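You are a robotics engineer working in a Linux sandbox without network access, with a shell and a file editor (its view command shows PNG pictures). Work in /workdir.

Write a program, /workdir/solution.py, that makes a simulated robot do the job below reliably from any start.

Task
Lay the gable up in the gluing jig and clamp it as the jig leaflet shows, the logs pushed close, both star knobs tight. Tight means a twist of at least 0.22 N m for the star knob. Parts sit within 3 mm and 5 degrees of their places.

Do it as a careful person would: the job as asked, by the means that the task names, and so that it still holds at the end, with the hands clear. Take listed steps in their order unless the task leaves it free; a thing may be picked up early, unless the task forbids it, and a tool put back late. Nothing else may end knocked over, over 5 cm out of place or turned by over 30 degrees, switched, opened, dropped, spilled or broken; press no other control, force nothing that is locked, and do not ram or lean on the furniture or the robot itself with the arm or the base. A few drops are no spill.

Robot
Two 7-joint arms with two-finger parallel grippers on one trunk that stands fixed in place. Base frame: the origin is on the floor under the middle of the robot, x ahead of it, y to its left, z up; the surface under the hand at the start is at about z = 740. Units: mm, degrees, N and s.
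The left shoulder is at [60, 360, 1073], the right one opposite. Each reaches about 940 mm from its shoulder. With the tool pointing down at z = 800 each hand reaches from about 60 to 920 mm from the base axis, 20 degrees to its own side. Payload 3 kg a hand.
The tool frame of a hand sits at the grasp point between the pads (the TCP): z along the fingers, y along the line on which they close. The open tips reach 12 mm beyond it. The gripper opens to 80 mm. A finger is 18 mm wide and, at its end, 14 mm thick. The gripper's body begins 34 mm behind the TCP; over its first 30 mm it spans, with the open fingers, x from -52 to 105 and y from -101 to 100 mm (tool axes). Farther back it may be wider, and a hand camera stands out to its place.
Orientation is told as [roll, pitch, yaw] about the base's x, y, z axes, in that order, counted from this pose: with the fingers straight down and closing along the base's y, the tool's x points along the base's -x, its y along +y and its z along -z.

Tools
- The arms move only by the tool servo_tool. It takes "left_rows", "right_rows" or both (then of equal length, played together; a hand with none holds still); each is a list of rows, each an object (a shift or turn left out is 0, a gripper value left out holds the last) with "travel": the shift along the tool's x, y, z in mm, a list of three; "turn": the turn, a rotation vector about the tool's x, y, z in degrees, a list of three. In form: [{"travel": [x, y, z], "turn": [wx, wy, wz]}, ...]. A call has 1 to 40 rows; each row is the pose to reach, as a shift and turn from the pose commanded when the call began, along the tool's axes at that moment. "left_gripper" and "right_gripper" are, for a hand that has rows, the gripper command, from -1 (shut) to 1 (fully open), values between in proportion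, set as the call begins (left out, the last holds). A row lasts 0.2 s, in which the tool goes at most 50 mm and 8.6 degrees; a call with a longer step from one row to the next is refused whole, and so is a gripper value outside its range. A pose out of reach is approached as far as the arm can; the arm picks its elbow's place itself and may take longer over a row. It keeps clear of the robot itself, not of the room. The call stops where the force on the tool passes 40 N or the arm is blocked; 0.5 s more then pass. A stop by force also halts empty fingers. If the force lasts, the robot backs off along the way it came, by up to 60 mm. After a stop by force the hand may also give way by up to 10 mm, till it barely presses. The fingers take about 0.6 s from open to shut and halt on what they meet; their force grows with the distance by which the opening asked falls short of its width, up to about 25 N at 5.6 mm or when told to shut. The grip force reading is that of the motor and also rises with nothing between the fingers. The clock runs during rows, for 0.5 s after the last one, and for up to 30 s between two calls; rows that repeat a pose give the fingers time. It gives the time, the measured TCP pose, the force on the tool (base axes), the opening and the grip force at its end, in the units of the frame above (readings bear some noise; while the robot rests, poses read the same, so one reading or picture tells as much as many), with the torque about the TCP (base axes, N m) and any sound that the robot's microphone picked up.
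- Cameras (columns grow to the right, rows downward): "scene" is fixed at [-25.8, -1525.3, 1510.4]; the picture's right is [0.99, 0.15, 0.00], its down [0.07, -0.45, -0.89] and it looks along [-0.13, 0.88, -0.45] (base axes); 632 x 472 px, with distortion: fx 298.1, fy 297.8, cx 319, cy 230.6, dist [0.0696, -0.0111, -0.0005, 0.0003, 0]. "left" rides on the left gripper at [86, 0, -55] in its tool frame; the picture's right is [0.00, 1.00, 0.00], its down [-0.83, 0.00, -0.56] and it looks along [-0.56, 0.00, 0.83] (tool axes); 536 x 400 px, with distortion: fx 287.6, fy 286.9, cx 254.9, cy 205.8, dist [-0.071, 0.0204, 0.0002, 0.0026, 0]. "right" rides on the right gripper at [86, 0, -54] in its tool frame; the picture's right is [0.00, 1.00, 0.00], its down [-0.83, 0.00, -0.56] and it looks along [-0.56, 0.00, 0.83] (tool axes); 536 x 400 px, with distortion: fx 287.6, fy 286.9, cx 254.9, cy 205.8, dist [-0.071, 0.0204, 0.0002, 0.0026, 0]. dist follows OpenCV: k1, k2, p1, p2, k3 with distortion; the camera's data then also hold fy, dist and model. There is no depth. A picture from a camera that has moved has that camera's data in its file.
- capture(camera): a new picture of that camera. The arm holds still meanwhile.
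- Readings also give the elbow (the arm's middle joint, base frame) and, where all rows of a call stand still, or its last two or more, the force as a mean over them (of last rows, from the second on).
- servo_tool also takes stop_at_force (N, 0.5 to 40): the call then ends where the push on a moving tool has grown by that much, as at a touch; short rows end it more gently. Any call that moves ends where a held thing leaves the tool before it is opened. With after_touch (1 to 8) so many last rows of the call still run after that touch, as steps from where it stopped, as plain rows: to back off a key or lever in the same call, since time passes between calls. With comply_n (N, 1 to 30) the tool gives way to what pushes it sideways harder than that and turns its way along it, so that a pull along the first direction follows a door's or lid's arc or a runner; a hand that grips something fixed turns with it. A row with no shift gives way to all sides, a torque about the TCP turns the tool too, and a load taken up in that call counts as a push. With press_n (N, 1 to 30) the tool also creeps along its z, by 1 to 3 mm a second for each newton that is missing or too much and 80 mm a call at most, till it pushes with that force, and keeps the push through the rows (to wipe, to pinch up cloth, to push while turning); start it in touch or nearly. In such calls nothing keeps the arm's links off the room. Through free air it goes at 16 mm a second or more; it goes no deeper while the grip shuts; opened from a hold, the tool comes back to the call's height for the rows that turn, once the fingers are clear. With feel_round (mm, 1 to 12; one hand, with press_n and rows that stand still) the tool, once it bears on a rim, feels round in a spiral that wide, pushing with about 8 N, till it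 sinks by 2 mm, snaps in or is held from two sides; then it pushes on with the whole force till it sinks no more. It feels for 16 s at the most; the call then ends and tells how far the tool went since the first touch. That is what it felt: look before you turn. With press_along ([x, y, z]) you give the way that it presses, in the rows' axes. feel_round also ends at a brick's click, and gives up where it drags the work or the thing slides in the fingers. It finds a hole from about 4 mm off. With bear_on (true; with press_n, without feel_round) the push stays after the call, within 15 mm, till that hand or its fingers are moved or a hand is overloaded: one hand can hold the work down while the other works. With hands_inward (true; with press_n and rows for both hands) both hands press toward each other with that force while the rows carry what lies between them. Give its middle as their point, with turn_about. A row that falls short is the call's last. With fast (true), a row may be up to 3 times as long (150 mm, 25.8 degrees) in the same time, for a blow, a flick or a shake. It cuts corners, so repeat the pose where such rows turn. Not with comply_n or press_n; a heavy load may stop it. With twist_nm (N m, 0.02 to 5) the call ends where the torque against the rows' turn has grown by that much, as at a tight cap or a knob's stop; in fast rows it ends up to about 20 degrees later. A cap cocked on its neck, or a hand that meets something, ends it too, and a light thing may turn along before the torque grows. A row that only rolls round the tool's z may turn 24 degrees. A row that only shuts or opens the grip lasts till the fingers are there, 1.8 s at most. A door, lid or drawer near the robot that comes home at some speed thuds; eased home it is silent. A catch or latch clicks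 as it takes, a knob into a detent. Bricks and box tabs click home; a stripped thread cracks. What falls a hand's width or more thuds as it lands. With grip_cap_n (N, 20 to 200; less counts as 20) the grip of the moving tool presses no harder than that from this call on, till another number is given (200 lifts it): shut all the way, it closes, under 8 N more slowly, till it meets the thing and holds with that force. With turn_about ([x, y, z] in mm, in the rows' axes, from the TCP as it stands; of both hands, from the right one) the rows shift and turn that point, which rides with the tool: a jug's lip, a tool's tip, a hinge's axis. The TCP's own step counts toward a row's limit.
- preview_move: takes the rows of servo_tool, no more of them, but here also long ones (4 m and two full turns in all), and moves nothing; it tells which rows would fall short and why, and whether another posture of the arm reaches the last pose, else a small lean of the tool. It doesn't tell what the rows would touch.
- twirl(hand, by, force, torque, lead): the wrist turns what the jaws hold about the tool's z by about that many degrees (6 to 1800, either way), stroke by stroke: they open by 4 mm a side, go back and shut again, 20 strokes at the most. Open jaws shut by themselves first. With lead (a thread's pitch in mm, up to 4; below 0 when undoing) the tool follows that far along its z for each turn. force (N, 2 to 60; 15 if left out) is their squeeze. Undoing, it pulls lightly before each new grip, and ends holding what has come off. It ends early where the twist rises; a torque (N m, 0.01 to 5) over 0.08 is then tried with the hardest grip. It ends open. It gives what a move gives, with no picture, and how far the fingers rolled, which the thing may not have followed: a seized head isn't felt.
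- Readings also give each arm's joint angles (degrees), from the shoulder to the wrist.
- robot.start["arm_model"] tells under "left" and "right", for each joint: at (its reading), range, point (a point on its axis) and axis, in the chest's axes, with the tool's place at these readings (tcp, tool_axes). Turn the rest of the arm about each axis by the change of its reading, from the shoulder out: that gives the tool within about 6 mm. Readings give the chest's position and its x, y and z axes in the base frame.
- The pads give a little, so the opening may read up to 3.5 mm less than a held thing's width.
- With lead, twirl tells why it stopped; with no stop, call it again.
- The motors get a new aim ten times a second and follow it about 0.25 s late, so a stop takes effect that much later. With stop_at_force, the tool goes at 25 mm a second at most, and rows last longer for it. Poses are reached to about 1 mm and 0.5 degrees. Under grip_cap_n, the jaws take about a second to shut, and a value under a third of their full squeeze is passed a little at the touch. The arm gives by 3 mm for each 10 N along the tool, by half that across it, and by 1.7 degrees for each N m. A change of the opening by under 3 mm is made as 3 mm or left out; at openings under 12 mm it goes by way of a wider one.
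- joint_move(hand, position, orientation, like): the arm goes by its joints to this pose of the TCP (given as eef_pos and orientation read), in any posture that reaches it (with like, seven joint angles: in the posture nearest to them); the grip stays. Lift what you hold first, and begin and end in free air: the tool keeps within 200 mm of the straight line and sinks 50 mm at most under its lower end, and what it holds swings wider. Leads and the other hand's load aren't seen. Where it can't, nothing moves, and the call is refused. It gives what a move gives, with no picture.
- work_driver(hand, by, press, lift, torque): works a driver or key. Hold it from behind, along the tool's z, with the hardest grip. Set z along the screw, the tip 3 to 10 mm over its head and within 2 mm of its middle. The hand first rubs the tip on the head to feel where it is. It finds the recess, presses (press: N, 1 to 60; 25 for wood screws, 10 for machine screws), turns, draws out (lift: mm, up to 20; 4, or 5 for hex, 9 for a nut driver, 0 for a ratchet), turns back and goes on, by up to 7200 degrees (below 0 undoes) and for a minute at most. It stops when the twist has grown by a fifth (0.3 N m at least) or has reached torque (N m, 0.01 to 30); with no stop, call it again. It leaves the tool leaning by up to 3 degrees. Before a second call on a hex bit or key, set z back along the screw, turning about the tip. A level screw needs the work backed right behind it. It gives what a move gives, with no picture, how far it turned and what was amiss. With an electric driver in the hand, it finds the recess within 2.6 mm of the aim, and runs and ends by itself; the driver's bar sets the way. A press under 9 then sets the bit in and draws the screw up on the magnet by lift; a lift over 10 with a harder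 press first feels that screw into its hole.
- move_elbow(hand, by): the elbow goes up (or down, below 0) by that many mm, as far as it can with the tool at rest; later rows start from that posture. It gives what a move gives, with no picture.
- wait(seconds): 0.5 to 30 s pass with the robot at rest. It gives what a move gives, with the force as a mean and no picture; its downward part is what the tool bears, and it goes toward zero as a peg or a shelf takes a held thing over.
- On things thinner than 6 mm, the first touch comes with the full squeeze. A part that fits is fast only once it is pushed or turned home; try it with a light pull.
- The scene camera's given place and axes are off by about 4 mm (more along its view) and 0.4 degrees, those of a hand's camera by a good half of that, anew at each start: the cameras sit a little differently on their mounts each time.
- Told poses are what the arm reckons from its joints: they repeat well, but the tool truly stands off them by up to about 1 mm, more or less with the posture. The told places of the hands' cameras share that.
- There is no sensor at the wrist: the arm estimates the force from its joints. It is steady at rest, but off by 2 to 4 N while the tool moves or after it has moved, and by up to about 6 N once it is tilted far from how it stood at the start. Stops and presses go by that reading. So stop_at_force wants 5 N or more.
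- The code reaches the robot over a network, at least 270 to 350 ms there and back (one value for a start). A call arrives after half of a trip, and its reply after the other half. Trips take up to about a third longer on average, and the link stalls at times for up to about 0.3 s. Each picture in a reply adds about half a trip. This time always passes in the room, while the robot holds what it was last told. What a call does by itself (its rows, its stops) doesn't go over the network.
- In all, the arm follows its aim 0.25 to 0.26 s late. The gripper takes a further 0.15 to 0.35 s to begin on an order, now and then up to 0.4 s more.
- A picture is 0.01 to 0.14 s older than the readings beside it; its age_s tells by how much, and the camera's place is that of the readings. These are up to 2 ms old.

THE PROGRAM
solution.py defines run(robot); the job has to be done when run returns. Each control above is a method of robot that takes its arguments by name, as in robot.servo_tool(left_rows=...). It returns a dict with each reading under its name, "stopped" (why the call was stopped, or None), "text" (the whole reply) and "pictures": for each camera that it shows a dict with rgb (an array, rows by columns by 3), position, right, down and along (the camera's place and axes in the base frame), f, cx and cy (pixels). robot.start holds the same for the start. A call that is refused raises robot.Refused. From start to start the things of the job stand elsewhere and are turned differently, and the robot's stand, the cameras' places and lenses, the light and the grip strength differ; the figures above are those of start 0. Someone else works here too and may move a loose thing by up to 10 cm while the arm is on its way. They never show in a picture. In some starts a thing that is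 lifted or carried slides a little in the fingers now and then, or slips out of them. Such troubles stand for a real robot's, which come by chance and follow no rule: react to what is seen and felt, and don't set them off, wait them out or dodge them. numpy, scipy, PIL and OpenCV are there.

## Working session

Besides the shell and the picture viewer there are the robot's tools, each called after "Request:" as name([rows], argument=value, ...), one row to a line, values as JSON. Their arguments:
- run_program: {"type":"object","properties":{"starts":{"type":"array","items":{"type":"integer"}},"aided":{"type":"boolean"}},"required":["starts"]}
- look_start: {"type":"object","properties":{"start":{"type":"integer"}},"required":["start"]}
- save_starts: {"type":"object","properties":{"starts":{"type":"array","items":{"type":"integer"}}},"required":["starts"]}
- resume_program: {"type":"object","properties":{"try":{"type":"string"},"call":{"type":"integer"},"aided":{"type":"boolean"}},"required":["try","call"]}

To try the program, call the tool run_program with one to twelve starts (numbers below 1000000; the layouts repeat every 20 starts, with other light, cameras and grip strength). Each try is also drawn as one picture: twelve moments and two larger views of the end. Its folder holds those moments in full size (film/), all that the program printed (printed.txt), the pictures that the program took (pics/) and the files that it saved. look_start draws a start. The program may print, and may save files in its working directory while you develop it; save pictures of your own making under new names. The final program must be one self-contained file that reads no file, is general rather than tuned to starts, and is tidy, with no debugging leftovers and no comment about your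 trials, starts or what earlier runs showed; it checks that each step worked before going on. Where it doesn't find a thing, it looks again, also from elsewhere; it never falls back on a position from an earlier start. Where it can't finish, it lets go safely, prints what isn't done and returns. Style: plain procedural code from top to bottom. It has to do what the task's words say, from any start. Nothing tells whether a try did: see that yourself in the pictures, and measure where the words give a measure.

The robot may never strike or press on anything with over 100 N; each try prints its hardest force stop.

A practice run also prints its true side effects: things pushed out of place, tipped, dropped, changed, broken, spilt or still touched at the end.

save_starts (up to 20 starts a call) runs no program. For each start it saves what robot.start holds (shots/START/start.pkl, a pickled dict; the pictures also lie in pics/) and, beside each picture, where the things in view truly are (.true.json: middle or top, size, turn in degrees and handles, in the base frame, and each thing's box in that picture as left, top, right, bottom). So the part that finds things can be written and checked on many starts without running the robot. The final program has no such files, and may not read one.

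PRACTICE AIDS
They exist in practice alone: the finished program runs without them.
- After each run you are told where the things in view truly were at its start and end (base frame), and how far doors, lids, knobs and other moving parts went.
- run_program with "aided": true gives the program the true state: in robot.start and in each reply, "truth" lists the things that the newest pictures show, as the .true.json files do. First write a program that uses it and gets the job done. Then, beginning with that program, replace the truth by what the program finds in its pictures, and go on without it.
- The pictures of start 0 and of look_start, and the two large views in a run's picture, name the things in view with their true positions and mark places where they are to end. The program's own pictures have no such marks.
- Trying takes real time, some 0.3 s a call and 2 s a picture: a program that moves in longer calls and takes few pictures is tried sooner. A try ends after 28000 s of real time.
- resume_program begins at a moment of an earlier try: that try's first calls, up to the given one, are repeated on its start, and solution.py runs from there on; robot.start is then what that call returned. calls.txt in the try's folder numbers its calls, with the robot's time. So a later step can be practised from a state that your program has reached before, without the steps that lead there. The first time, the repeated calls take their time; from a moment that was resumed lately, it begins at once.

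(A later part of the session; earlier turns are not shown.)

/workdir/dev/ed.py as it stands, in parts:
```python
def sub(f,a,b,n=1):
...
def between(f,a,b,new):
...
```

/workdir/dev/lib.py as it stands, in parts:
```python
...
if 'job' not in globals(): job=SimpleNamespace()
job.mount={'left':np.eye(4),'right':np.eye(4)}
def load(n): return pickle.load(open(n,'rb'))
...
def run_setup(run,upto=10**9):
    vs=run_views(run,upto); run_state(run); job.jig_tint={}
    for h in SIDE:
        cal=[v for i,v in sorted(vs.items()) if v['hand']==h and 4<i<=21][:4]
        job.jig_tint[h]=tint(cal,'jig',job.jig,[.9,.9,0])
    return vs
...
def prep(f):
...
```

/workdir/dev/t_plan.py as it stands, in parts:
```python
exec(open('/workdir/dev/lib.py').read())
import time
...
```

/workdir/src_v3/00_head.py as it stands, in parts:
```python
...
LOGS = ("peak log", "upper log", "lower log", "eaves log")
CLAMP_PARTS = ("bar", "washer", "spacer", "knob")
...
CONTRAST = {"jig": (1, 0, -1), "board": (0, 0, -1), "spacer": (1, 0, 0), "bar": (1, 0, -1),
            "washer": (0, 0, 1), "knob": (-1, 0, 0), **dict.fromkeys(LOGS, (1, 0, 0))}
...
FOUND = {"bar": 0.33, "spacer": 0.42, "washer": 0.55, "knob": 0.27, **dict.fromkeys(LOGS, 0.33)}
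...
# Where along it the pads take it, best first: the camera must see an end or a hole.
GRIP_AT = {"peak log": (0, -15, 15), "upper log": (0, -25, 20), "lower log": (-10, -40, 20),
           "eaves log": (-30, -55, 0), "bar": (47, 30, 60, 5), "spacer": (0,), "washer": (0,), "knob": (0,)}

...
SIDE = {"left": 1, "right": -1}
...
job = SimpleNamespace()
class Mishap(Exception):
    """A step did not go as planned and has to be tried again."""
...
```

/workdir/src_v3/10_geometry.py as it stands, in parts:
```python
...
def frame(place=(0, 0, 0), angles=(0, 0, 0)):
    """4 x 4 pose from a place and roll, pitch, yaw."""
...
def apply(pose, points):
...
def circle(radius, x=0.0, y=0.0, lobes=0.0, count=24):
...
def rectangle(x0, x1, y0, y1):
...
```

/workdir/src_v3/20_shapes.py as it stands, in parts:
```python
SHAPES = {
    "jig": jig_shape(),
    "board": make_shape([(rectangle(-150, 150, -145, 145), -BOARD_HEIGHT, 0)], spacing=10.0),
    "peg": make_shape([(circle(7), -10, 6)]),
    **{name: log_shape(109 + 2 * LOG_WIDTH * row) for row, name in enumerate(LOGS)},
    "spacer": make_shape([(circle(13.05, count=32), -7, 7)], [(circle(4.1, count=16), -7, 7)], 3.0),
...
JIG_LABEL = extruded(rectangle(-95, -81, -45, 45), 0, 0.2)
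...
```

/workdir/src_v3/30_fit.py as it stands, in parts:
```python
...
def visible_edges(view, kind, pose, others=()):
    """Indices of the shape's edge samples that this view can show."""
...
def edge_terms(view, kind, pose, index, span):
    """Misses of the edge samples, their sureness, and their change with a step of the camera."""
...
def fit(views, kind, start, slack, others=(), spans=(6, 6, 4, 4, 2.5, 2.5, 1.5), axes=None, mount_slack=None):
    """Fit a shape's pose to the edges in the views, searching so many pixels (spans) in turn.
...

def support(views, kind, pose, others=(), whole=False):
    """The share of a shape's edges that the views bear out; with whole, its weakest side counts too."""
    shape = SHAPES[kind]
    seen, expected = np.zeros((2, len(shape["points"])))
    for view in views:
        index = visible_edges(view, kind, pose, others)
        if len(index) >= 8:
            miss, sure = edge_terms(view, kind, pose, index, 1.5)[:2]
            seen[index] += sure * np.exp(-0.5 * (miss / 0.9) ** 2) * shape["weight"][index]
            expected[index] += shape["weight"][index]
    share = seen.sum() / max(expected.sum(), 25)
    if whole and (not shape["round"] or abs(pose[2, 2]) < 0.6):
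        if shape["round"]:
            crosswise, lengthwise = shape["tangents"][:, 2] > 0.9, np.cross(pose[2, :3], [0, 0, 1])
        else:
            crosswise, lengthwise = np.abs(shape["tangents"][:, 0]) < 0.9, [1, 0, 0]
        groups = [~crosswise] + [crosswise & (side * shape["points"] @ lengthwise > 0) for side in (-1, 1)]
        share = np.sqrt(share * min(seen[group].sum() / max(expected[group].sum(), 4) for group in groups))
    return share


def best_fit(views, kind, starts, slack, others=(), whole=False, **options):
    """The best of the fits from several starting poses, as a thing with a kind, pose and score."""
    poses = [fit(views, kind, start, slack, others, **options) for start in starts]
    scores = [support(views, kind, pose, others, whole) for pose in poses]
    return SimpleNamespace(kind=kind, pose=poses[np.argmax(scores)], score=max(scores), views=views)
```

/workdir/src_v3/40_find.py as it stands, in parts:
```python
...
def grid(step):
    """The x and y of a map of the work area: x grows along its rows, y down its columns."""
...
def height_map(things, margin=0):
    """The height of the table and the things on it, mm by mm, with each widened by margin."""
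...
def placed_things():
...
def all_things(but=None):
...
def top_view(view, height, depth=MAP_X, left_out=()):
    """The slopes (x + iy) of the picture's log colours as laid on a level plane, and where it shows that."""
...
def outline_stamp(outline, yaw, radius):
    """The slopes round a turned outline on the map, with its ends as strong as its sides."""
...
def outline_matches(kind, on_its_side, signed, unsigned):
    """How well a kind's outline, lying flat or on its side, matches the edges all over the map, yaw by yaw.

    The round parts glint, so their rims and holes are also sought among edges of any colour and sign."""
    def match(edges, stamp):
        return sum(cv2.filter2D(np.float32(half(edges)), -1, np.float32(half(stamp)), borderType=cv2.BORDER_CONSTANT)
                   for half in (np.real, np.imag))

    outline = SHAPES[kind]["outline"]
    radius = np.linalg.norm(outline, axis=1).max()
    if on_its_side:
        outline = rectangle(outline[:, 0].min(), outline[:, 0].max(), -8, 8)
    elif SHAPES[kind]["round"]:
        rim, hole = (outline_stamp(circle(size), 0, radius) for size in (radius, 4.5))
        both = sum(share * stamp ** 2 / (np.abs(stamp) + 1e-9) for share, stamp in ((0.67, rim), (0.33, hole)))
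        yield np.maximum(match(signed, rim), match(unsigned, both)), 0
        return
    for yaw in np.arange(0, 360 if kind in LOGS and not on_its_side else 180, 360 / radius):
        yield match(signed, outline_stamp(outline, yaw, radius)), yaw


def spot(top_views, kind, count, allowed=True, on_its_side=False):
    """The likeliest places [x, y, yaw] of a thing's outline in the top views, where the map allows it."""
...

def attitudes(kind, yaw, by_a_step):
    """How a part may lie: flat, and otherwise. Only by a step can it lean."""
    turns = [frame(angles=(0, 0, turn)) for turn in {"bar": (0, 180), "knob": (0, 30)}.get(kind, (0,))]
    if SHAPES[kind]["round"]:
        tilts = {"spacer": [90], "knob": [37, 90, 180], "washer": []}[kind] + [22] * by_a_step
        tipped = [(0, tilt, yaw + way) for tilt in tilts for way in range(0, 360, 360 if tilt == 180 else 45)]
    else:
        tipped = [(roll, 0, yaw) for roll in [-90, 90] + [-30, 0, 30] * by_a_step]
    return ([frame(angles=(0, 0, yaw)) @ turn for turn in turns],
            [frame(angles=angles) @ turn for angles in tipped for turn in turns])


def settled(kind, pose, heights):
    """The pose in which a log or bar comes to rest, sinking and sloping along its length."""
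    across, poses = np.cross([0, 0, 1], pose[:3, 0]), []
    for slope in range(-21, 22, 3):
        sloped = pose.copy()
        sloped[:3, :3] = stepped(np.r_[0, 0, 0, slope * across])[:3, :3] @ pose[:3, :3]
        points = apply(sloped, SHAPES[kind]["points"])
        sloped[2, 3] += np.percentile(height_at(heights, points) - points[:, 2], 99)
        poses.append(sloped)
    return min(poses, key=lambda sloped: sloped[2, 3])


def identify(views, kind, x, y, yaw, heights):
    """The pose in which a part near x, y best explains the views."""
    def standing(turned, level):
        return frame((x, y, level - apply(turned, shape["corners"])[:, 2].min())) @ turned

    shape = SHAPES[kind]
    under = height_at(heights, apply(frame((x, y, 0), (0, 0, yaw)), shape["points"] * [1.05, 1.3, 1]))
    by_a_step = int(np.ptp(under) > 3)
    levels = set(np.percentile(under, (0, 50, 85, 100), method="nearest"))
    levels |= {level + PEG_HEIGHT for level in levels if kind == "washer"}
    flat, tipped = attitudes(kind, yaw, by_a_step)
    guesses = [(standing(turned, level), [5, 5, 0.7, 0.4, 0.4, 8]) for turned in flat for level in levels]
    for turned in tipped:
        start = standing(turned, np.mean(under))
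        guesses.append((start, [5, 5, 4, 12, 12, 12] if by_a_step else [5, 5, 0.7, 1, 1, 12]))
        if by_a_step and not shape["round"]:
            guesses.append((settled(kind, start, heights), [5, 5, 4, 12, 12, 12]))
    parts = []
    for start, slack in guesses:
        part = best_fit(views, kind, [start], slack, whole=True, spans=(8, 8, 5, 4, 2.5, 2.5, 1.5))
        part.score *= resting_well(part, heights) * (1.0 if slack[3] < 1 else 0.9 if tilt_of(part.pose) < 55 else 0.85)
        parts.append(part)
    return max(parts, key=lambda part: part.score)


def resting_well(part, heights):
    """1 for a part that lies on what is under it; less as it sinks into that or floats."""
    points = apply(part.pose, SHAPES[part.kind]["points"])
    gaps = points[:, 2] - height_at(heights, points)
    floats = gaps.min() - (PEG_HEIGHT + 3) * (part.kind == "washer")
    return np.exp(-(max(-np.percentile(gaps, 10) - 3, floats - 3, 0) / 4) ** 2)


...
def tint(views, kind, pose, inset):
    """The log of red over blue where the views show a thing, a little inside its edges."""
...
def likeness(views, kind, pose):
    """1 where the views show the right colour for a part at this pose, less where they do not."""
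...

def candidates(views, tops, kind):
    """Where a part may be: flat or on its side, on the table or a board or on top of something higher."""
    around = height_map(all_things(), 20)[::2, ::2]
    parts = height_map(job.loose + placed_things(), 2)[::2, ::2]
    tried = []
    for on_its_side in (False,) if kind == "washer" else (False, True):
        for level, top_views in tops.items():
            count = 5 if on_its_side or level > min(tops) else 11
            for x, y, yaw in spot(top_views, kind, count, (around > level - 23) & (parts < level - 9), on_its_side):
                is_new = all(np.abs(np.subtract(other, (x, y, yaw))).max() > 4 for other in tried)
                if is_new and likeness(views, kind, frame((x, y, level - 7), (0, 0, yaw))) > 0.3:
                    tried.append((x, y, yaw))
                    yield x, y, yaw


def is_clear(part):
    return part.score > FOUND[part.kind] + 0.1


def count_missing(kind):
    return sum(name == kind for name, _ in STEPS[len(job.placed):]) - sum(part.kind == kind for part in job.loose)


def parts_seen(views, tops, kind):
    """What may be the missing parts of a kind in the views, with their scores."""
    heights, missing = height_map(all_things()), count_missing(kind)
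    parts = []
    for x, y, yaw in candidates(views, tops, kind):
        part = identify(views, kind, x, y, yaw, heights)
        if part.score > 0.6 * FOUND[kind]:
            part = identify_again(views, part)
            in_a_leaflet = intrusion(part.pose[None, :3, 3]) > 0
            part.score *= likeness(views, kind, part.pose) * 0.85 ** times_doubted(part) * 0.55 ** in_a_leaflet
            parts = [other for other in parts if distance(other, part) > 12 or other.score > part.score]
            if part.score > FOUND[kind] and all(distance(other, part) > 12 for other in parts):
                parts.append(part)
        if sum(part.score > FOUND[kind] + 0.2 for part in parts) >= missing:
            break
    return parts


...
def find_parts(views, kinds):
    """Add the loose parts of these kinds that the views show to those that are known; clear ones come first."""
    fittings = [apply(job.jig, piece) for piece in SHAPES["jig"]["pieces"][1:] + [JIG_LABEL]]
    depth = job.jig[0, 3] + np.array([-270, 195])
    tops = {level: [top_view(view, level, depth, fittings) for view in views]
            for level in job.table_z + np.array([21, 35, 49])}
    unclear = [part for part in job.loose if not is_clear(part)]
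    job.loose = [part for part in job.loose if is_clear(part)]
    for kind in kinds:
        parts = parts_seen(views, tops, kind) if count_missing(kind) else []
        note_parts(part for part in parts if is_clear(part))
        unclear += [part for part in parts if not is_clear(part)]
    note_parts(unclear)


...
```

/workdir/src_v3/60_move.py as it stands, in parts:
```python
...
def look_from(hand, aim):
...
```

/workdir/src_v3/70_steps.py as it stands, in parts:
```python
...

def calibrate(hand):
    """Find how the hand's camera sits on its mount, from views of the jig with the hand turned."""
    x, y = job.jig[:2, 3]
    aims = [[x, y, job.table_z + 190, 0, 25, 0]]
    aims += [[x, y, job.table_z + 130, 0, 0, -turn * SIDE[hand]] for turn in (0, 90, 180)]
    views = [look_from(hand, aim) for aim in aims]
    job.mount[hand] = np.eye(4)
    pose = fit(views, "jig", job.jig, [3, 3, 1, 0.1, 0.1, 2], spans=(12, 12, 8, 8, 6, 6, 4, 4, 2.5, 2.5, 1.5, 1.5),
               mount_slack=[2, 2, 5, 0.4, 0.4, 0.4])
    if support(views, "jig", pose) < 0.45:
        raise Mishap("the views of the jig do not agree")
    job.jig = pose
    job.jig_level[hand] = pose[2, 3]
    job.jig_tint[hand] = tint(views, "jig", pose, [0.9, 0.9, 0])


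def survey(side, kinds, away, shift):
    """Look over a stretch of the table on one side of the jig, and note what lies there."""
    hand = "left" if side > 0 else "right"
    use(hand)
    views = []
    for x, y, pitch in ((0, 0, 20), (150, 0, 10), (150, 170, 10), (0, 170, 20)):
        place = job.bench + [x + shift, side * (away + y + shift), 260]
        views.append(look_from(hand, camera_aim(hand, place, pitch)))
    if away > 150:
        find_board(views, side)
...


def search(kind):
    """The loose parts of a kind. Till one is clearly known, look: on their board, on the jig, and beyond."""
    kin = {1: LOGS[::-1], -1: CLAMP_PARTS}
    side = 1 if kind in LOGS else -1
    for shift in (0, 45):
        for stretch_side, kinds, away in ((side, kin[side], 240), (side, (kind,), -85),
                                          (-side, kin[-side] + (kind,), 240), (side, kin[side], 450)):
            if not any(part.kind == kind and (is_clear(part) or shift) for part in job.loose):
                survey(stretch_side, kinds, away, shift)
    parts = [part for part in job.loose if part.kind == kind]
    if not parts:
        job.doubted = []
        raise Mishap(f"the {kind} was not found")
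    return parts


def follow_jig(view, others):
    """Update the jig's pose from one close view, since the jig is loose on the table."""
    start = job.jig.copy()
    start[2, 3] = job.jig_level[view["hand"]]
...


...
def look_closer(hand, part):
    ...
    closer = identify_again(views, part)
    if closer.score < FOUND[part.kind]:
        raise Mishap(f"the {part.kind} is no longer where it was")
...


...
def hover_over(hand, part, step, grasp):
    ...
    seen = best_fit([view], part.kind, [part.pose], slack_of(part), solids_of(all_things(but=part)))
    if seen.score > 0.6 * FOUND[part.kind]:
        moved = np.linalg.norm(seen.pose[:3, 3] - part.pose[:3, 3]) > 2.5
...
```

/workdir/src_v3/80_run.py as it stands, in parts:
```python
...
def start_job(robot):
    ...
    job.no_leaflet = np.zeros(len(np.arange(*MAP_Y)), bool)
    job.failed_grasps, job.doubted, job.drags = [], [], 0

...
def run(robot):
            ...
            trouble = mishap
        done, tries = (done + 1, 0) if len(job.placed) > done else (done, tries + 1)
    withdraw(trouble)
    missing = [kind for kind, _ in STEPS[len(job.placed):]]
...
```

```bash
cd /workdir; export OMP_NUM_THREADS=1 OPENBLAS_NUM_THREADS=1; cat > /tmp/e.py <<'E'
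exec(open('/workdir/dev/ed.py').read())
sub('00_head.py','''GRIP_AT = {"peak log": (0, -15, 15), "upper log": (0, -25, 20), "lower log": (-10, -40, 20),
           "eaves log": (-30, -55, 0), "bar"''','''GRIP_AT = {"peak log": (0, -15, 15), "upper log": (-8, -28, 20), "lower log": (-25, -45, 0),
           "eaves log": (-45, -65, -10), "bar"''')
between('40_find.py','def attitudes(','def settled(','''def attitudes(kind, yaw, by_a_step):
    """How a part may lie: flat, and otherwise. Only by a step can it lean."""
    turns = [frame(angles=(0, 0, turn)) for turn in {"bar": (0, 180), "knob": (0, 30)}.get(kind, (0,))]
    if SHAPES[kind]["round"]:
        tilts = {"spacer": [90], "knob": [37, 90, 180], "washer": [50, 80]}[kind] + [22] * by_a_step
        tipped = [(0, tilt, yaw + way) for tilt in tilts for way in range(0, 360, 360 if tilt == 180 else 45)]
    else:
        tipped = [(roll, 0, yaw) for roll in [-90, 90] + [-30, 0, 30] * by_a_step]
    return ([frame(angles=(0, 0, yaw)) @ turn for turn in turns],
            [frame(angles=angles) @ turn for angles in tipped for turn in turns])


''')
sub('40_find.py','''    by_a_step = int(np.ptp(under) > 3)
''','''    by_a_step = int(np.ptp(under) > 3 or kind == "washer")
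''')
sub('40_find.py','''        start = standing(turned, np.mean(under))
''','''        start = standing(turned, np.median(under) if shape["round"] else np.mean(under))
''')
sub('40_find.py','''    return np.exp(-(max(-np.percentile(gaps, 10) - 3, floats - 3, 0) / 4) ** 2)''',
'''    sinks = -np.percentile(gaps, 3 if part.kind == "knob" else 10)
    return np.exp(-(max(sinks - 3, floats - 3, 0) / 4) ** 2)''')
between('40_find.py','def candidates(','def is_clear(','''def candidates(views, tops, kind):
    """Where a part may be: flat or on its side, on the table or a board or on top of something higher."""
    known, thickness = job.loose + placed_things(), np.ptp(SHAPES[kind]["span"])
    around, parts = height_map(all_things(), 20)[::2, ::2], height_map(known, 2)[::2, ::2]
    tried, taken = [], [part.pose[:2, 3] for part in known if part.kind == kind]
    for on_its_side in (False, True):
        for level, top_views in tops.items():
            count = 5 if on_its_side or level > min(tops) else 11
            room = (around > level - 23) & (parts < level + 5 - thickness)
            for x, y, yaw in spot(top_views, kind, count, room, on_its_side):
                is_new = (all(np.abs(np.subtract(other, (x, y, yaw))).max() > 4 for other in tried)
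                          and all(np.hypot(*(place - (x, y))) > 10 for place in taken))
                if is_new and likeness(views, kind, frame((x, y, level - thickness / 2), (0, 0, yaw))) > 0.3:
                    tried.append((x, y, yaw))
                    yield x, y, yaw


def least_score(kind):
    """The score from which a part counts as found. It falls while searches show none clearly."""
    return FOUND[kind] * max(1 - 0.1 * job.poor_searches, 0.6)


''')
sub('40_find.py','''        if part.score > 0.6 * FOUND[kind]:
            part = identify_again''','''        if part.score > 0.6 * least_score(kind):
            part = identify_again''')
sub('40_find.py','if part.score > FOUND[kind] and all(distance','if part.score > least_score(kind) and all(distance')
sub('40_find.py','np.array([21, 35, 49])','np.array([21, 35, 49, 63])')
sub('40_find.py','''        outline = rectangle(outline[:, 0].min(), outline[:, 0].max(), -8, 8)''','''        half = 3 if kind == "washer" else 8
        outline = rectangle(outline[:, 0].min(), outline[:, 0].max(), -half, half)''')

between('70_steps.py','def calibrate(','def survey(','''def calibrate(hand):
    """Find how the hand's camera sits on its mount, from views of the jig with the hand shifted and turned."""
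    x, y = job.jig[:2, 3]
    aims = [[x, y + aside * SIDE[hand], job.table_z + 190, 0, 25, 0] for aside in (110, -110)]
    aims += [[x, y, job.table_z + 130, 0, 0, -turn * SIDE[hand]] for turn in (0, 90, 180)]
    views = [look_from(hand, aim) for aim in aims]
    trials = []
    for shift in ((0, 0, 0), (4, 0, 0), (-4, 0, 0), (0, 4, 0), (0, -4, 0)):
        job.mount[hand] = np.eye(4)
        pose = fit(views, "jig", frame(shift) @ job.jig, [3, 3, 1, 0.1, 0.1, 2],
                   spans=(12, 12, 8, 8, 6, 6, 4, 4, 2.5, 2.5, 1.5, 1.5), mount_slack=[2, 2, 5, 0.4, 0.4, 0.4])
        trials.append((support(views, "jig", pose), pose, job.mount[hand]))
    score, pose, job.mount[hand] = max(trials, key=lambda trial: trial[0])
    if score < 0.4:
        raise Mishap("the views of the jig do not agree")
    job.jig = pose
    job.jig_level[hand] = pose[2, 3]
    job.jig_tint[hand] = tint(views, "jig", pose, [0.9, 0.9, 0])


''')
between('70_steps.py','def search(','def follow_jig(','''def search(kind):
    """The loose parts of a kind. Till one is clearly known, look: on their board, on the jig, and beyond.

    If none shows clearly, the next search looks from elsewhere."""
    kin = {1: LOGS[::-1], -1: CLAMP_PARTS}
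    side = 1 if kind in LOGS else -1
    for stretch_side, kinds, away in ((side, kin[side], 240), (side, (kind,), -85),
                                      (-side, kin[-side] + (kind,), 240), (side, kin[side], 450)):
        if not any(part.kind == kind and is_clear(part) for part in job.loose):
            survey(stretch_side, kinds, away, (0, 45, -20, 25)[job.poor_searches % 4])
    parts = [part for part in job.loose if part.kind == kind]
    job.poor_searches += not any(map(is_clear, parts))
    if not parts:
        job.doubted = []
        raise Mishap(f"the {kind} was not found")
    return parts


''')
sub('70_steps.py','if closer.score < FOUND[part.kind]:','if closer.score < least_score(part.kind):')
sub('70_steps.py','if seen.score > 0.6 * FOUND[part.kind]:','if seen.score > 0.6 * least_score(part.kind):')
sub('80_run.py','job.failed_grasps, job.doubted, job.drags = [], [], 0','job.failed_grasps, job.doubted, job.drags, job.poor_searches = [], [], 0, 0')
sub('80_run.py','''        done, tries = (done + 1, 0) if len(job.placed) > done else (done, tries + 1)
''','''        tries += 1
        if len(job.placed) > done:
            done, tries, job.drags, job.poor_searches = done + 1, 0, 0, 0
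''')
s=open('/workdir/dev/lib.py').read()
s=s.replace("job.mount={'left':np.eye(4),'right':np.eye(4)}","job.mount={'left':np.eye(4),'right':np.eye(4)}; job.poor_searches=int(os.environ.get('POOR',0))")
s=s.replace("""        cal=[v for i,v in sorted(vs.items()) if v['hand']==h and 4<i<=21][:4]
""","""        n=[int(l.split('#')[1].split()[0]) for l in open(run+'/trace.txt') if ' cal '+h in l][0]
        cal=[v for i,v in sorted(vs.items()) if v['hand']==h and i<=n][-4:]
""")
open('/workdir/dev/lib.py','w').write(s)
s=open('/workdir/dev/t_why.py').read().replace('[21, 35, 49]','[21, 35, 49, 63]'); open('/workdir/dev/t_why.py','w').write(s)
E
python /tmp/e.py; cat > dev/hard23.txt <<'E'
023_start182_311
023_start182_345
023_start184_351
023_start184_385
023_start185_422
023_start185_456
023_start185_464
023_start186_360
023_start186_397
023_start187_377
023_start187_403
023_start187_479
023_start189_407
023_start189_430
023_start189_464
023_start189_472
023_start190_332
023_start190_603
023_start181_470
023_start188_393
E
time dev/reg.sh dev/r_023.txt $(cat dev/hard23.txt); cut -c1-230 dev/r_023.txt
```

```text
20 sets, found 23, 303 s
MISS 11 FALSE 2 BAD 0 
023:181_470 y0 2s 1 
023:182_311 y-1 8s 1 
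023:182_345 y-45 7s 1 
023:184_351 y-19 17s 1 
023:184_385 y-66 14s 0 FALSE washer [130,190,747,2,53,0] 0.60 | MISS washer [27,-41,797] T49 n3
023:185_422 y-323 17s 2 MISS washer [-1,-220,759] T53 n4
023:185_456 y-368 12s 2 MISS washer [-1,-220,759] T53 n2
023:185_464 y-43 11s 0 MISS washer [-1,-220,759] T53 n2
023:186_360 y-328 3s 1 
023:186_397 y-3 40s 0 
023:187_377 y-324 17s 4 
023:187_403 y0 14s 1 MISS washer [31,13,768] T29 n4
023:187_479 y0 15s 0 MISS washer [31,13,768] T29 n4
023:188_393 y0 3s 1 
023:189_407 y-325 20s 3 FALSE washer [-36,-56,786,0,49,90] 0.61 | MISS washer [-4,-221,761] T24 n4
023:189_430 y-325 18s 2 MISS washer [1,-220,761] T90 n4
023:189_464 y-370 14s 2 MISS washer [1,-220,761] T90 n3
023:189_472 y-56 16s 0 MISS washer [1,-220,761] T90 n2
023:190_332 y-7 13s 0 MISS washer [31,8,768] T30 n4
023:190_603 y-4 42s 1 knob 0.28 e1.4 T90/90 Y0 n3
real	3m12.043s
user	5m5.810s
sys	0m2.546s
```

```bash
cd /workdir; export OMP_NUM_THREADS=1 OPENBLAS_NUM_THREADS=1; python dev/t_why.py 023_start185_422:washer 023_start187_479:washer 023_start189_407:washer+ 023_start189_430:washer 023_start190_332:washer 023_start189_407:washer:-36,-56,786,0,49,90 023_start184_385:washer:130,190,747,2,53,0 2>&1 | cut -c1-250
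```

```text
  first [ 467.55 -149.89  760.39   -8.29   49.09 -125.6 ] 0.5
023_start185_422:washer [ 468. -150.  759.] [ 467.52 -150.    760.53   -9.31   50.38 -126.08] score 0.51 raw 0.56 rest 1.00 like 1.00 tint -0.61 cands [] 35
  first [602.01  33.31 774.    -1.13  49.16 -77.13] 0.15
023_start187_479:washer [601.  33. 768.] [602.01  33.37 774.27  -1.62  49.82 -77.17] score 0.15 raw 0.17 rest 1.00 like 1.00 tint -0.43 cands [] 39
  first [ 614.97 -150.83  761.69   10.62   23.31   82.77] 0.63
023_start189_407:washer+ [ 616. -151.  761.] [ 614.97 -150.82  761.69   10.64   22.83   82.7 ] score 0.62 raw 0.69 rest 1.00 like 1.00 tint -0.48 cands [(0, 8, 21, 0)] 35
  first [ 619.96 -149.97  761.03   -0.87   79.08   15.38] 0.27
023_start189_430:washer [ 621. -150.  761.] [ 619.96 -149.96  761.     -0.96   79.1    15.26] score 0.32 raw 0.36 rest 1.00 like 1.00 tint -0.51 cands [] 35
  first [650.99  27.2  767.71 -28.27   9.38 -74.34] 0.6
023_start190_332:washer [651.  28. 768.] [651.01  27.21 767.68 -28.52   9.06 -74.05] score 0.61 raw 0.68 rest 1.00 like 1.00 tint -0.40 cands [] 32
023_start189_407:washer:-36,-56,786,0,49,90 [584.  14. 786.] [584.    13.96 785.96  -0.    49.08  90.  ] score 0.84 raw 0.84 rest 1.00 like 0.79 tint -0.23 cands [(12, 0, -2, 0), (13, -24, -2, 0), (16, -6, -16, 0), (23, -6, 26, 0), (27, -6, -4, 119),
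023_start184_385:washer:130,190,747,2,53,0 [750. 310. 747.] [749.88 310.05 746.89   1.92  52.98  -0.  ] score 0.66 raw 0.66 rest 1.00 like 1.00 tint -0.77 cands [(6, 2, -22, 0), (7, 2, 0, 0)] 31
```

View /tmp/a.png

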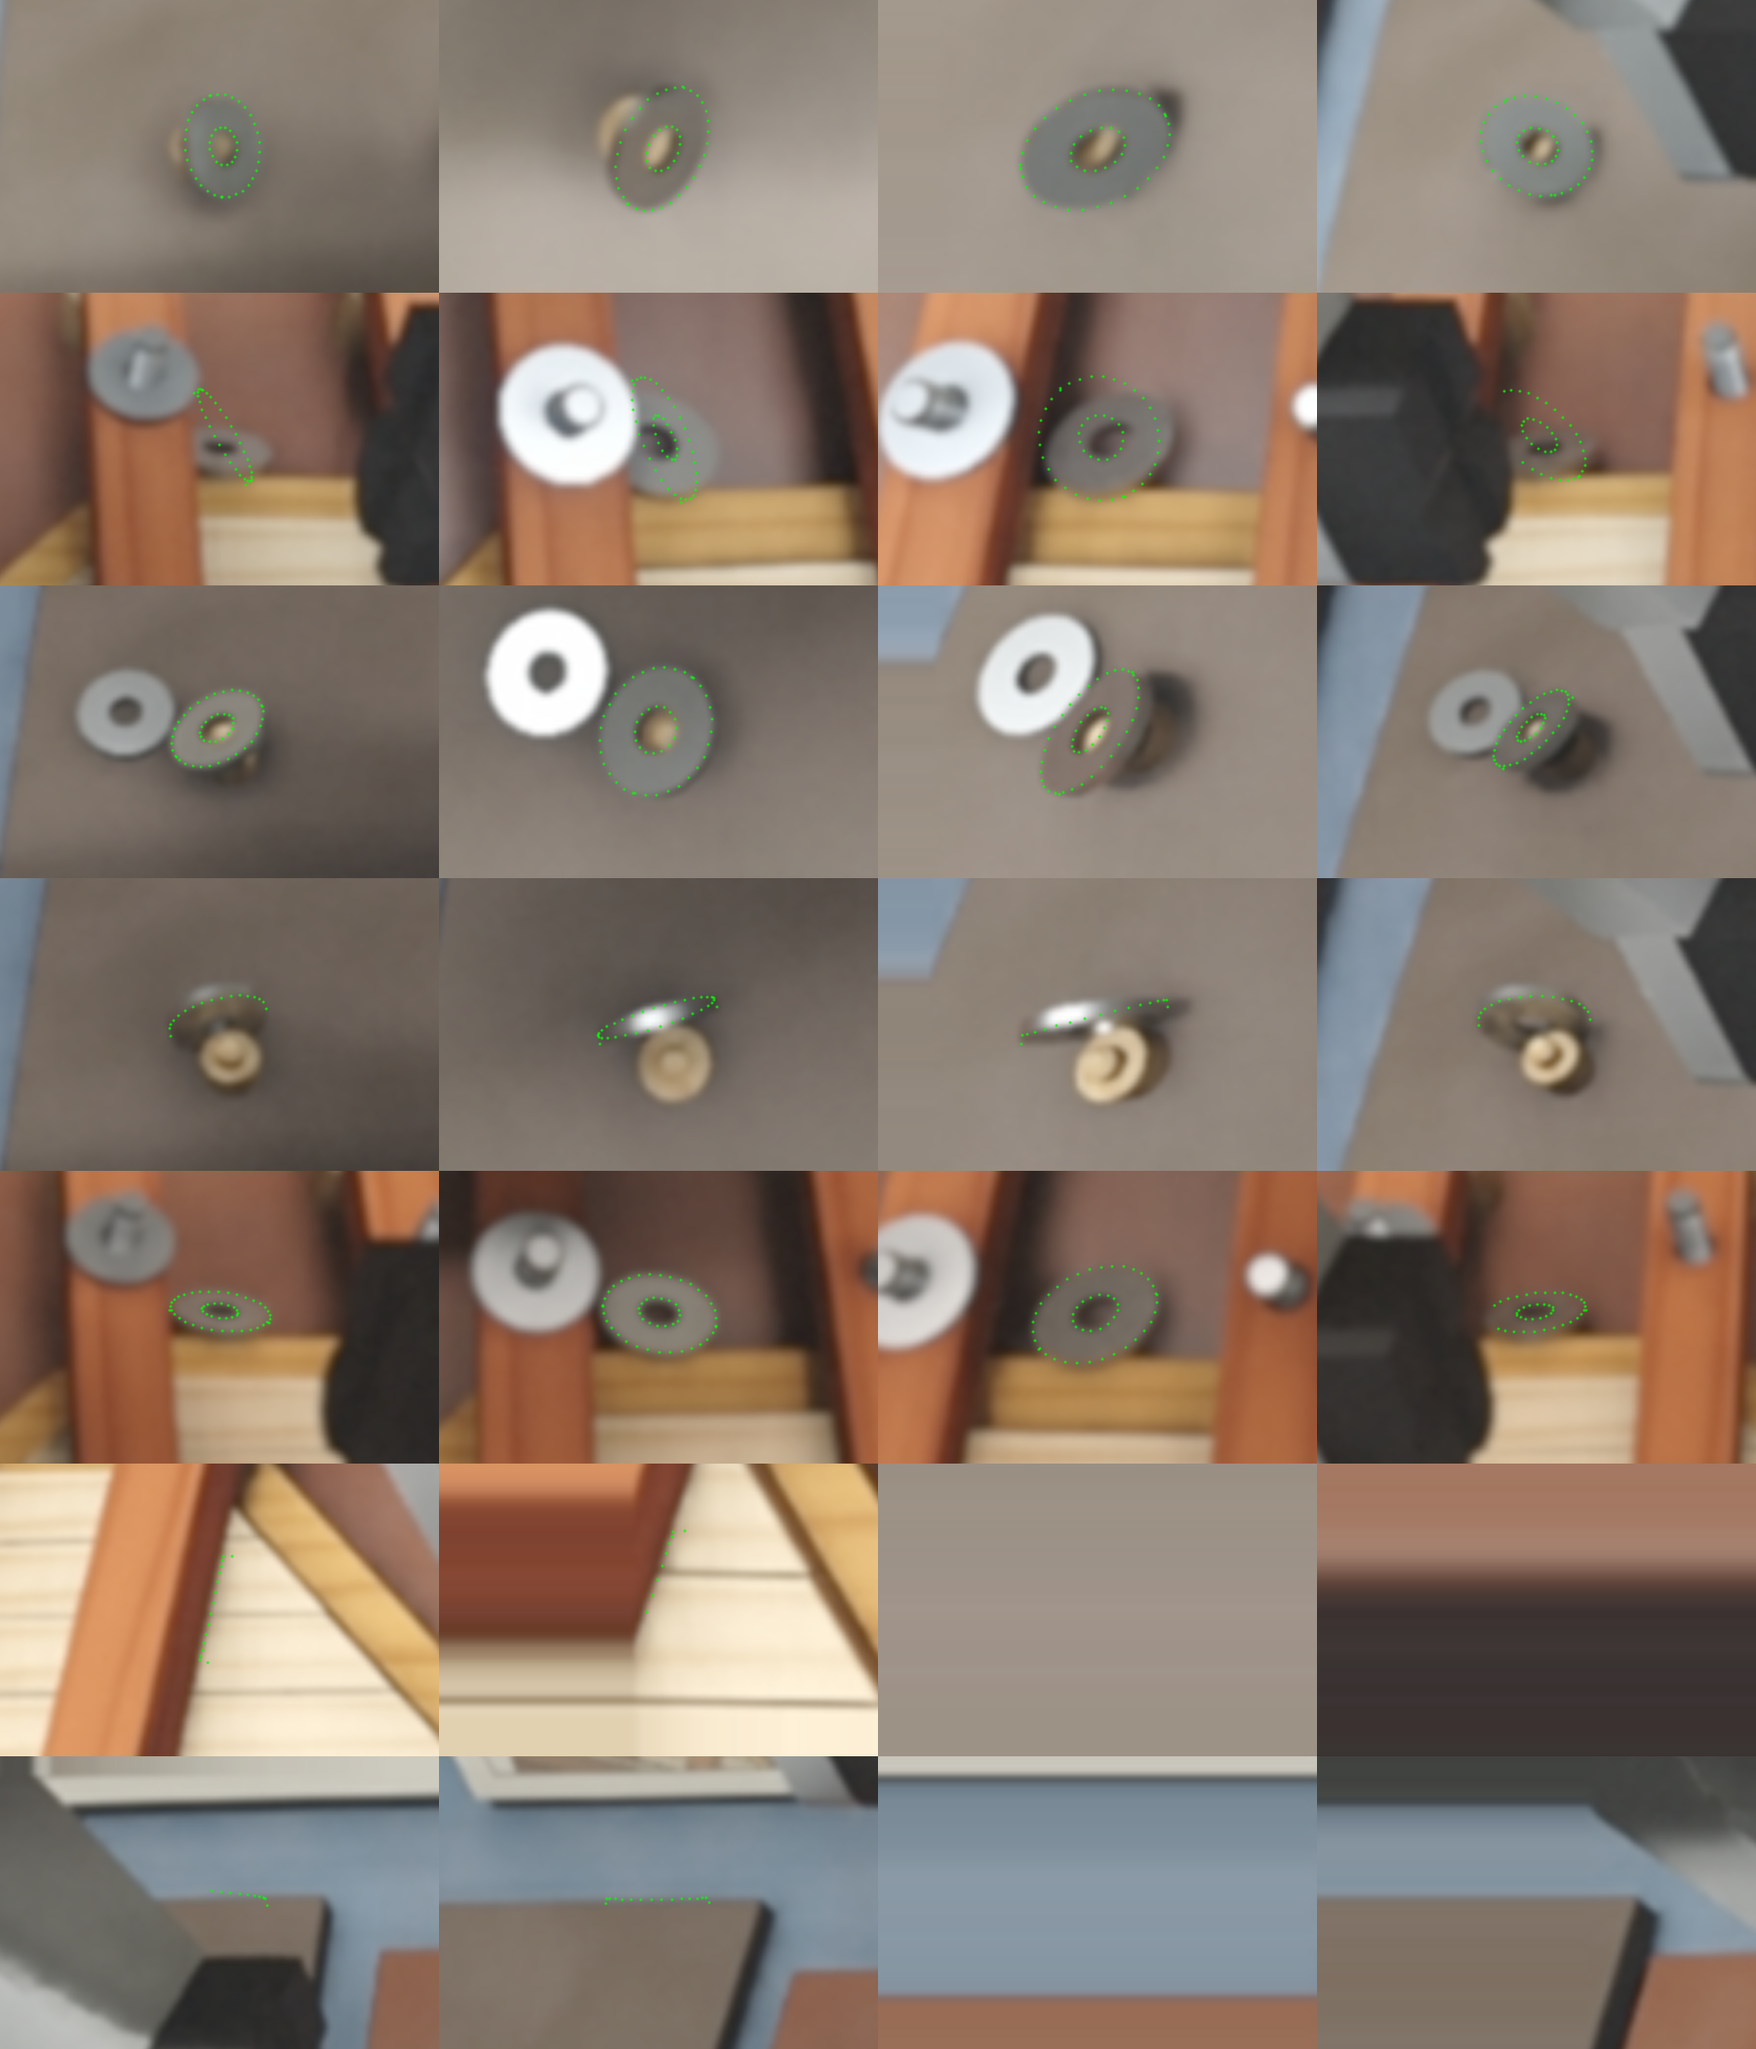

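```bash
cd /workdir; export OMP_NUM_THREADS=1 OPENBLAS_NUM_THREADS=1; cat > /tmp/e.py <<'E'
exec(open('/workdir/dev/ed.py').read())
sub('40_find.py','''        half = 3 if kind == "washer" else 8
        outline = rectangle(outline[:, 0].min(), outline[:, 0].max(), -half, half)''','''        outline = rectangle(outline[:, 0].min(), outline[:, 0].max(), -8, 8)''')
sub('40_find.py','"washer": [50, 80]','"washer": [50]')
between('40_find.py','def candidates(','def least_score(','''def candidates(views, tops, kind):
    """Where a part may be: flat or on its side, on the table or a board or on top of something higher.

    A leaning washer looks round from one side only, so it is also sought view by view."""
    known, thickness = job.loose + placed_things(), np.ptp(SHAPES[kind]["span"])
    around, parts = height_map(all_things(), 20)[::2, ::2], height_map(known, 2)[::2, ::2]
    tried, taken = [], [part.pose[:2, 3] for part in known if part.kind == kind]
    further = [(np.s_[k:k + 1], False) for k in range(len(views))] if kind == "washer" else [(np.s_[:], True)]
    for which, on_its_side in [(np.s_[:], False)] + further:
        for level, top_views in tops.items():
            count = 5 if on_its_side or level > min(tops) else 11
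            room = (around > level - 23) & (parts < level + 5 - thickness)
            for x, y, yaw in spot(top_views[which], kind, count, room, on_its_side):
                is_new = (all(np.abs(np.subtract(other, (x, y, yaw))).max() > 4 for other in tried)
                          and all(np.hypot(*(place - (x, y))) > 10 for place in taken))
                if is_new and likeness(views, kind, frame((x, y, level - thickness / 2), (0, 0, yaw))) > 0.3:
                    tried.append((x, y, yaw))
                    yield x, y, yaw


''')
between('40_find.py','''    for turned in tipped:
''','''    parts = []
    for start, slack''','''    for turned in tipped:
        starts = [standing(turned, np.mean(under))]
        if by_a_step:
            starts.append(standing(turned, min(under)) if shape["round"] else settled(kind, starts[0], heights))
        guesses += [(start, [5, 5, 4, 12, 12, 12] if by_a_step else [5, 5, 0.7, 1, 1, 12]) for start in starts]
''')
between('30_fit.py','def support(','def best_fit(','''def sides_of(kind, pose):
    """The groups of a shape's edges of which each must be seen: its ends and its length, or a washer's hole."""
    shape = SHAPES[kind]
    if kind == "washer":
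        return [np.linalg.norm(shape["points"], axis=1) < 8]
    if not shape["round"]:
        crosswise, lengthwise = np.abs(shape["tangents"][:, 0]) < 0.9, [1, 0, 0]
    elif abs(pose[2, 2]) < 0.6:
        crosswise, lengthwise = shape["tangents"][:, 2] > 0.9, np.cross(pose[2, :3], [0, 0, 1])
    else:
        return [np.s_[:]]
    return [~crosswise] + [crosswise & (side * shape["points"] @ lengthwise > 0) for side in (-1, 1)]


def support(views, kind, pose, others=(), whole=False):
    """The share of a shape's edges that the views bear out; with whole, its weakest side counts too."""
    shape = SHAPES[kind]
    seen, expected = np.zeros((2, len(shape["points"])))
    for view in views:
        index = visible_edges(view, kind, pose, others)
        if len(index) >= 8:
            miss, sure = edge_terms(view, kind, pose, index, 1.5)[:2]
            seen[index] += sure * np.exp(-0.5 * (miss / 0.9) ** 2) * shape["weight"][index]
            expected[index] += shape["weight"][index]
    share = seen.sum() / max(expected.sum(), 25)
    if whole:
        share = np.sqrt(share * min(seen[side].sum() / max(expected[side].sum(), 4) for side in sides_of(kind, pose)))
    return share


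''')
E
python /tmp/e.py; time dev/reg.sh dev/r_023.txt $(grep -v '186_397\|190_603' dev/hard23.txt); cut -c1-230 dev/r_023.txt
```

```text
18 sets, found 20, 531 s
MISS 13 FALSE 1 BAD 0 
023:181_470 y0 1s 1 
023:182_311 y-1 9s 1 
023:182_345 y-45 9s 1 
023:184_351 y-19 43s 0 FALSE washer [140,-309,758,0,0,0] 0.56 | MISS washer [27,-41,797] T49 n3
023:184_385 y-66 44s 0 MISS washer [27,-41,797] T49 n3
023:185_422 y-323 32s 2 MISS washer [-1,-220,759] T53 n4
023:185_456 y-368 27s 2 MISS washer [-1,-220,759] T53 n2
023:185_464 y-43 38s 0 MISS washer [-1,-220,759] T53 n2
023:186_360 y-328 47s 0 MISS knob [57,-134,771] T180 n2
023:187_377 y-324 21s 4 
023:187_403 y0 42s 1 MISS washer [31,13,768] T29 n4
023:187_479 y0 38s 0 MISS washer [31,13,768] T29 n4
023:188_393 y0 6s 1 
023:189_407 y-325 35s 3 MISS washer [-4,-221,761] T24 n4
023:189_430 y-325 35s 2 MISS washer [1,-220,761] T90 n4
023:189_464 y-370 28s 2 MISS washer [1,-220,761] T90 n3
023:189_472 y-56 41s 0 MISS washer [1,-220,761] T90 n2
023:190_332 y-7 35s 0 MISS washer [31,8,768] T30 n4
real	4m44.339s
user	8m52.195s
sys	0m2.083s
```

```bash
cd /workdir; export OMP_NUM_THREADS=1 OPENBLAS_NUM_THREADS=1; python dev/t_why.py 023_start185_422:washer 023_start187_479:washer 023_start189_407:washer+ 023_start184_351:washer 023_start190_332:washer 023_start186_360:knob  2>&1 | cut -c1-250; cat > /tmp/t.py <<'E'
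exec(open('dev/lib.py').read())
rows=[]
for f,c in (('023_start185_422',(-1,-220,759)),('023_start190_332',(31,8,768)),('023_start187_479',(31,13,768)),('023_start189_407',(-4,-221,761))):
    views,parts,kinds,off=prep(f); c=np.array(c)+np.r_[job.jig[:2,3],0]
    fittings = [apply(job.jig, piece) for piece in SHAPES["jig"]["pieces"][1:] + [JIG_LABEL]]
    for level in (761,775):
        tv=[top_view(v,level,job.jig[0,3]+np.array([-270,195]),fittings) for v in views]
        x,y=grid(2.); near=np.hypot(x-c[0],y-c[1])<8
        out=[]
        for which in [np.s_[:]]+[np.s_[k:k+1] for k in range(4)]:
            t=tv[which]; seen=sum(s.astype(np.float32) for _,s in t); signed=unsigned=0
            for slopes,shown in t:
                share,own=shown/np.maximum(seen,1),slopes@np.float32(CONTRAST['washer'])
                signed=signed+share*own/np.sqrt(np.abs(own)**2+.003); unsigned=unsigned+share*(slopes**2).sum(axis=2)/((np.abs(slopes)**2).sum(axis=2)+.006)
            m=next(outline_matches('washer',False,signed,unsigned))[0]
            out.append('%.2f(seen %.1f)'%(m[near].max(),(seen>0)[np.hypot(x-c[0],y-c[1])<14].mean()))
        print(f,level,*out)
E
python /tmp/t.py
```

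```text
  first [ 467.55 -149.89  760.39   -8.29   49.09 -125.6 ] 0.5
023_start185_422:washer [ 468. -150.  759.] [ 467.52 -150.    760.53   -9.31   50.38 -126.08] score 0.50 raw 0.56 rest 1.00 like 1.00 tint -0.61 cands [(45, 0, 0, 0)] 56
  first [601.47  34.46 779.04 -21.76  58.77  99.19] 0.18
023_start187_479:washer [601.  33. 768.] [601.86  34.28 778.22 -26.33  59.86  98.29] score 0.20 raw 0.23 rest 1.00 like 1.00 tint -0.37 cands [(44, 7, -21, 0), (47, 7, -15, 0), (49, 7, -9, 0), (52, 25, 1, 0), (56, 21, -9, 0), (59, 17, -21, 0)] 79
  first [ 614.97 -150.82  761.66   -6.45   24.66   41.17] 0.58
023_start189_407:washer+ [ 616. -151.  761.] [ 614.96 -150.83  761.68   10.78   23.35   82.93] score 0.59 raw 0.65 rest 1.00 like 1.00 tint -0.48 cands [(0, 8, 21, 0), (44, 0, -11, 0), (50, -8, -9, 0)] 58
  first [ 647.58   79.2   796.58   -9.36   47.7  -150.62] 0.71
023_start184_351:washer [647.  79. 797.] [ 647.63   79.22  796.57   -9.37   47.05 -150.33] score 0.69 raw 0.77 rest 1.00 like 1.00 tint -0.61 cands [] 81
  first [650.95  27.25 767.71  29.25  -2.56  95.52] 0.66
023_start190_332:washer [651.  28. 768.] [651.02  27.21 767.67  29.65  -3.06  95.25] score 0.66 raw 0.73 rest 1.00 like 1.00 tint -0.40 cands [(41, 11, -16, 0), (53, 19, 2, 0)] 72
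  first [523.04 -14.67 770.26   6.58  24.23  70.04] 0.25
023_start186_360:knob [525. -13. 771.] [522.76 -14.93 770.78   6.17  23.81  69.03] score 0.26 raw 0.29 rest 1.00 like 1.00 tint -0.68 cands [(0, 1, -1, 0), (1, -19, -23, 0), (10, -5, -7, 0), (13, 13, 5, 114), (16, -9, 1, 76), (18, 1, -3, 114)] 24
023_start185_422 761 0.26(seen 1.0) 0.16(seen 1.0) 0.32(seen 1.0) 0.37(seen 1.0) 0.26(seen 1.0)
023_start185_422 775 0.06(seen 1.0) 0.12(seen 1.0) 0.29(seen 1.0) 0.24(seen 1.0) 0.09(seen 1.0)
023_start190_332 761 0.18(seen 0.6) 0.24(seen 0.4) 0.32(seen 0.6) 0.25(seen 0.6) 0.09(seen 0.3)
023_start190_332 775 0.22(seen 0.8) 0.22(seen 0.8) 0.31(seen 0.8) 0.21(seen 0.6) 0.07(seen 0.5)
023_start187_479 761 0.10(seen 0.7) 0.18(seen 0.3) 0.16(seen 0.5) 0.16(seen 0.7) 0.05(seen 0.2)
023_start187_479 775 0.13(seen 0.8) 0.17(seen 0.8) 0.15(seen 0.5) 0.11(seen 0.5) 0.04(seen 0.4)
023_start189_407 761 0.22(seen 1.0) 0.31(seen 1.0) 0.29(seen 1.0) 0.27(seen 1.0) 0.27(seen 1.0)
023_start189_407 775 0.17(seen 1.0) 0.31(seen 1.0) 0.27(seen 1.0) 0.45(seen 1.0) 0.45(seen 1.0)
```

```bash
cd /workdir; export OMP_NUM_THREADS=1 OPENBLAS_NUM_THREADS=1; cat > /tmp/t.py <<'E'
exec(open('dev/lib.py').read())
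def match(edges, stamp):
    return sum(cv2.filter2D(np.float32(half(edges)), -1, np.float32(half(stamp)), borderType=cv2.BORDER_CONSTANT) for half in (np.real, np.imag))
def stamps(forms,hs):
    out=[]
    for sq,yaw in forms:
        rim,hole=(outline_stamp(circle(size)*[1,sq],yaw,12.1) for size in (12.1,4.5))
        out.append(sum(share*st**2/(np.abs(st)+1e-9) for share,st in ((1-hs,rim),(hs,hole))))
    return out
x,y=grid(2.)
for f,c in (('023_start185_422',(-1,-220,759)),('023_start185_456',(-1,-220,759)),('023_start190_332',(31,8,768)),('023_start187_479',(31,13,768)),('023_start189_407',(-4,-221,761)),('023_start184_351',(27,-41,797)),('023_start184_385',(27,-41,797)),('023_start187_377',(-16,-214,755))):
    views,parts,kinds,off=prep(f); c=np.array(c)+np.r_[job.jig[:2,3],0]
    fittings = [apply(job.jig, piece) for piece in SHAPES["jig"]["pieces"][1:] + [JIG_LABEL]]
    level=min((761,775,789,803),key=lambda l:abs(l-c[2]-1)); line=[]
    around=height_map(all_things(),20)[::2,::2]>level-23
    for fit_mask,floor,forms,hs in ((1,.006,[(1,0)],.33),(0,.002,[(1,0)]+[(.75,a) for a in (0,45,90,135)],.33),(0,.0007,[(1,0)]+[(.75,a) for a in (0,45,90,135)],.33),(0,.002,[(1,0)]+[(.8,a) for a in range(0,180,30)]+[(.6,a) for a in range(0,180,30)],.33)):
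        tv=[top_view(v,level,job.jig[0,3]+np.array([-270,195]),fittings if fit_mask else ()) for v in views]; S=stamps(forms,hs); M=[]; best=(99,0)
        for slopes,shown in tv:
            u=shown*(slopes**2).sum(axis=2)/((np.abs(slopes)**2).sum(axis=2)+floor)
            m=np.max([match(u,s) for s in S],axis=0)*shown*around; M.append((m,shown))
        def rank(m):
            m=m.copy(); v=m[np.hypot(x-c[0],y-c[1])<6].max()
            for r in range(30):
                p=np.unravel_index(np.argmax(m),m.shape)
                if np.hypot(x[p]-c[0],y[p]-c[1])<6: return r,v
                m[np.hypot(x-x[p],y-y[p])<12]=0
            return 99,v
        single=min(rank(m) for m,_ in M)
        D=np.sort([cv2.dilate(m,np.ones((3,3))) for m,_ in M],axis=0)
        line.append('single %d/%.2f top2 %d/%.2f'%(*single,*rank(D[-2:].mean(axis=0)+.1*np.max([m for m,_ in M],axis=0))))
    print(f[9:],' | '.join(line))
E
python /tmp/t.py
```

```text
185_422 single 0/0.37 top2 2/0.38 | single 0/0.47 top2 1/0.48 | single 0/0.51 top2 1/0.54 | single 0/0.47 top2 3/0.49
185_456 single 3/0.29 top2 3/0.34 | single 2/0.42 top2 2/0.48 | single 0/0.50 top2 0/0.57 | single 2/0.43 top2 3/0.48
190_332 single 0/0.27 top2 2/0.25 | single 1/0.37 top2 1/0.49 | single 1/0.39 top2 1/0.52 | single 1/0.39 top2 1/0.52
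187_479 single 7/0.17 top2 17/0.16 | single 3/0.30 top2 3/0.34 | single 3/0.34 top2 2/0.36 | single 1/0.37 top2 3/0.37
189_407 single 3/0.26 top2 6/0.31 | single 1/0.41 top2 4/0.43 | single 2/0.43 top2 5/0.46 | single 2/0.43 top2 5/0.45
184_351 single 6/0.16 top2 99/0.12 | single 0/0.50 top2 0/0.60 | single 0/0.52 top2 0/0.63 | single 0/0.53 top2 0/0.62
184_385 single 8/0.13 top2 28/0.12 | single 0/0.55 top2 0/0.60 | single 0/0.57 top2 0/0.61 | single 0/0.57 top2 0/0.62
187_377 single 0/0.54 top2 1/0.65 | single 0/0.63 top2 1/0.72 | single 0/0.65 top2 1/0.73 | single 0/0.63 top2 1/0.71
```

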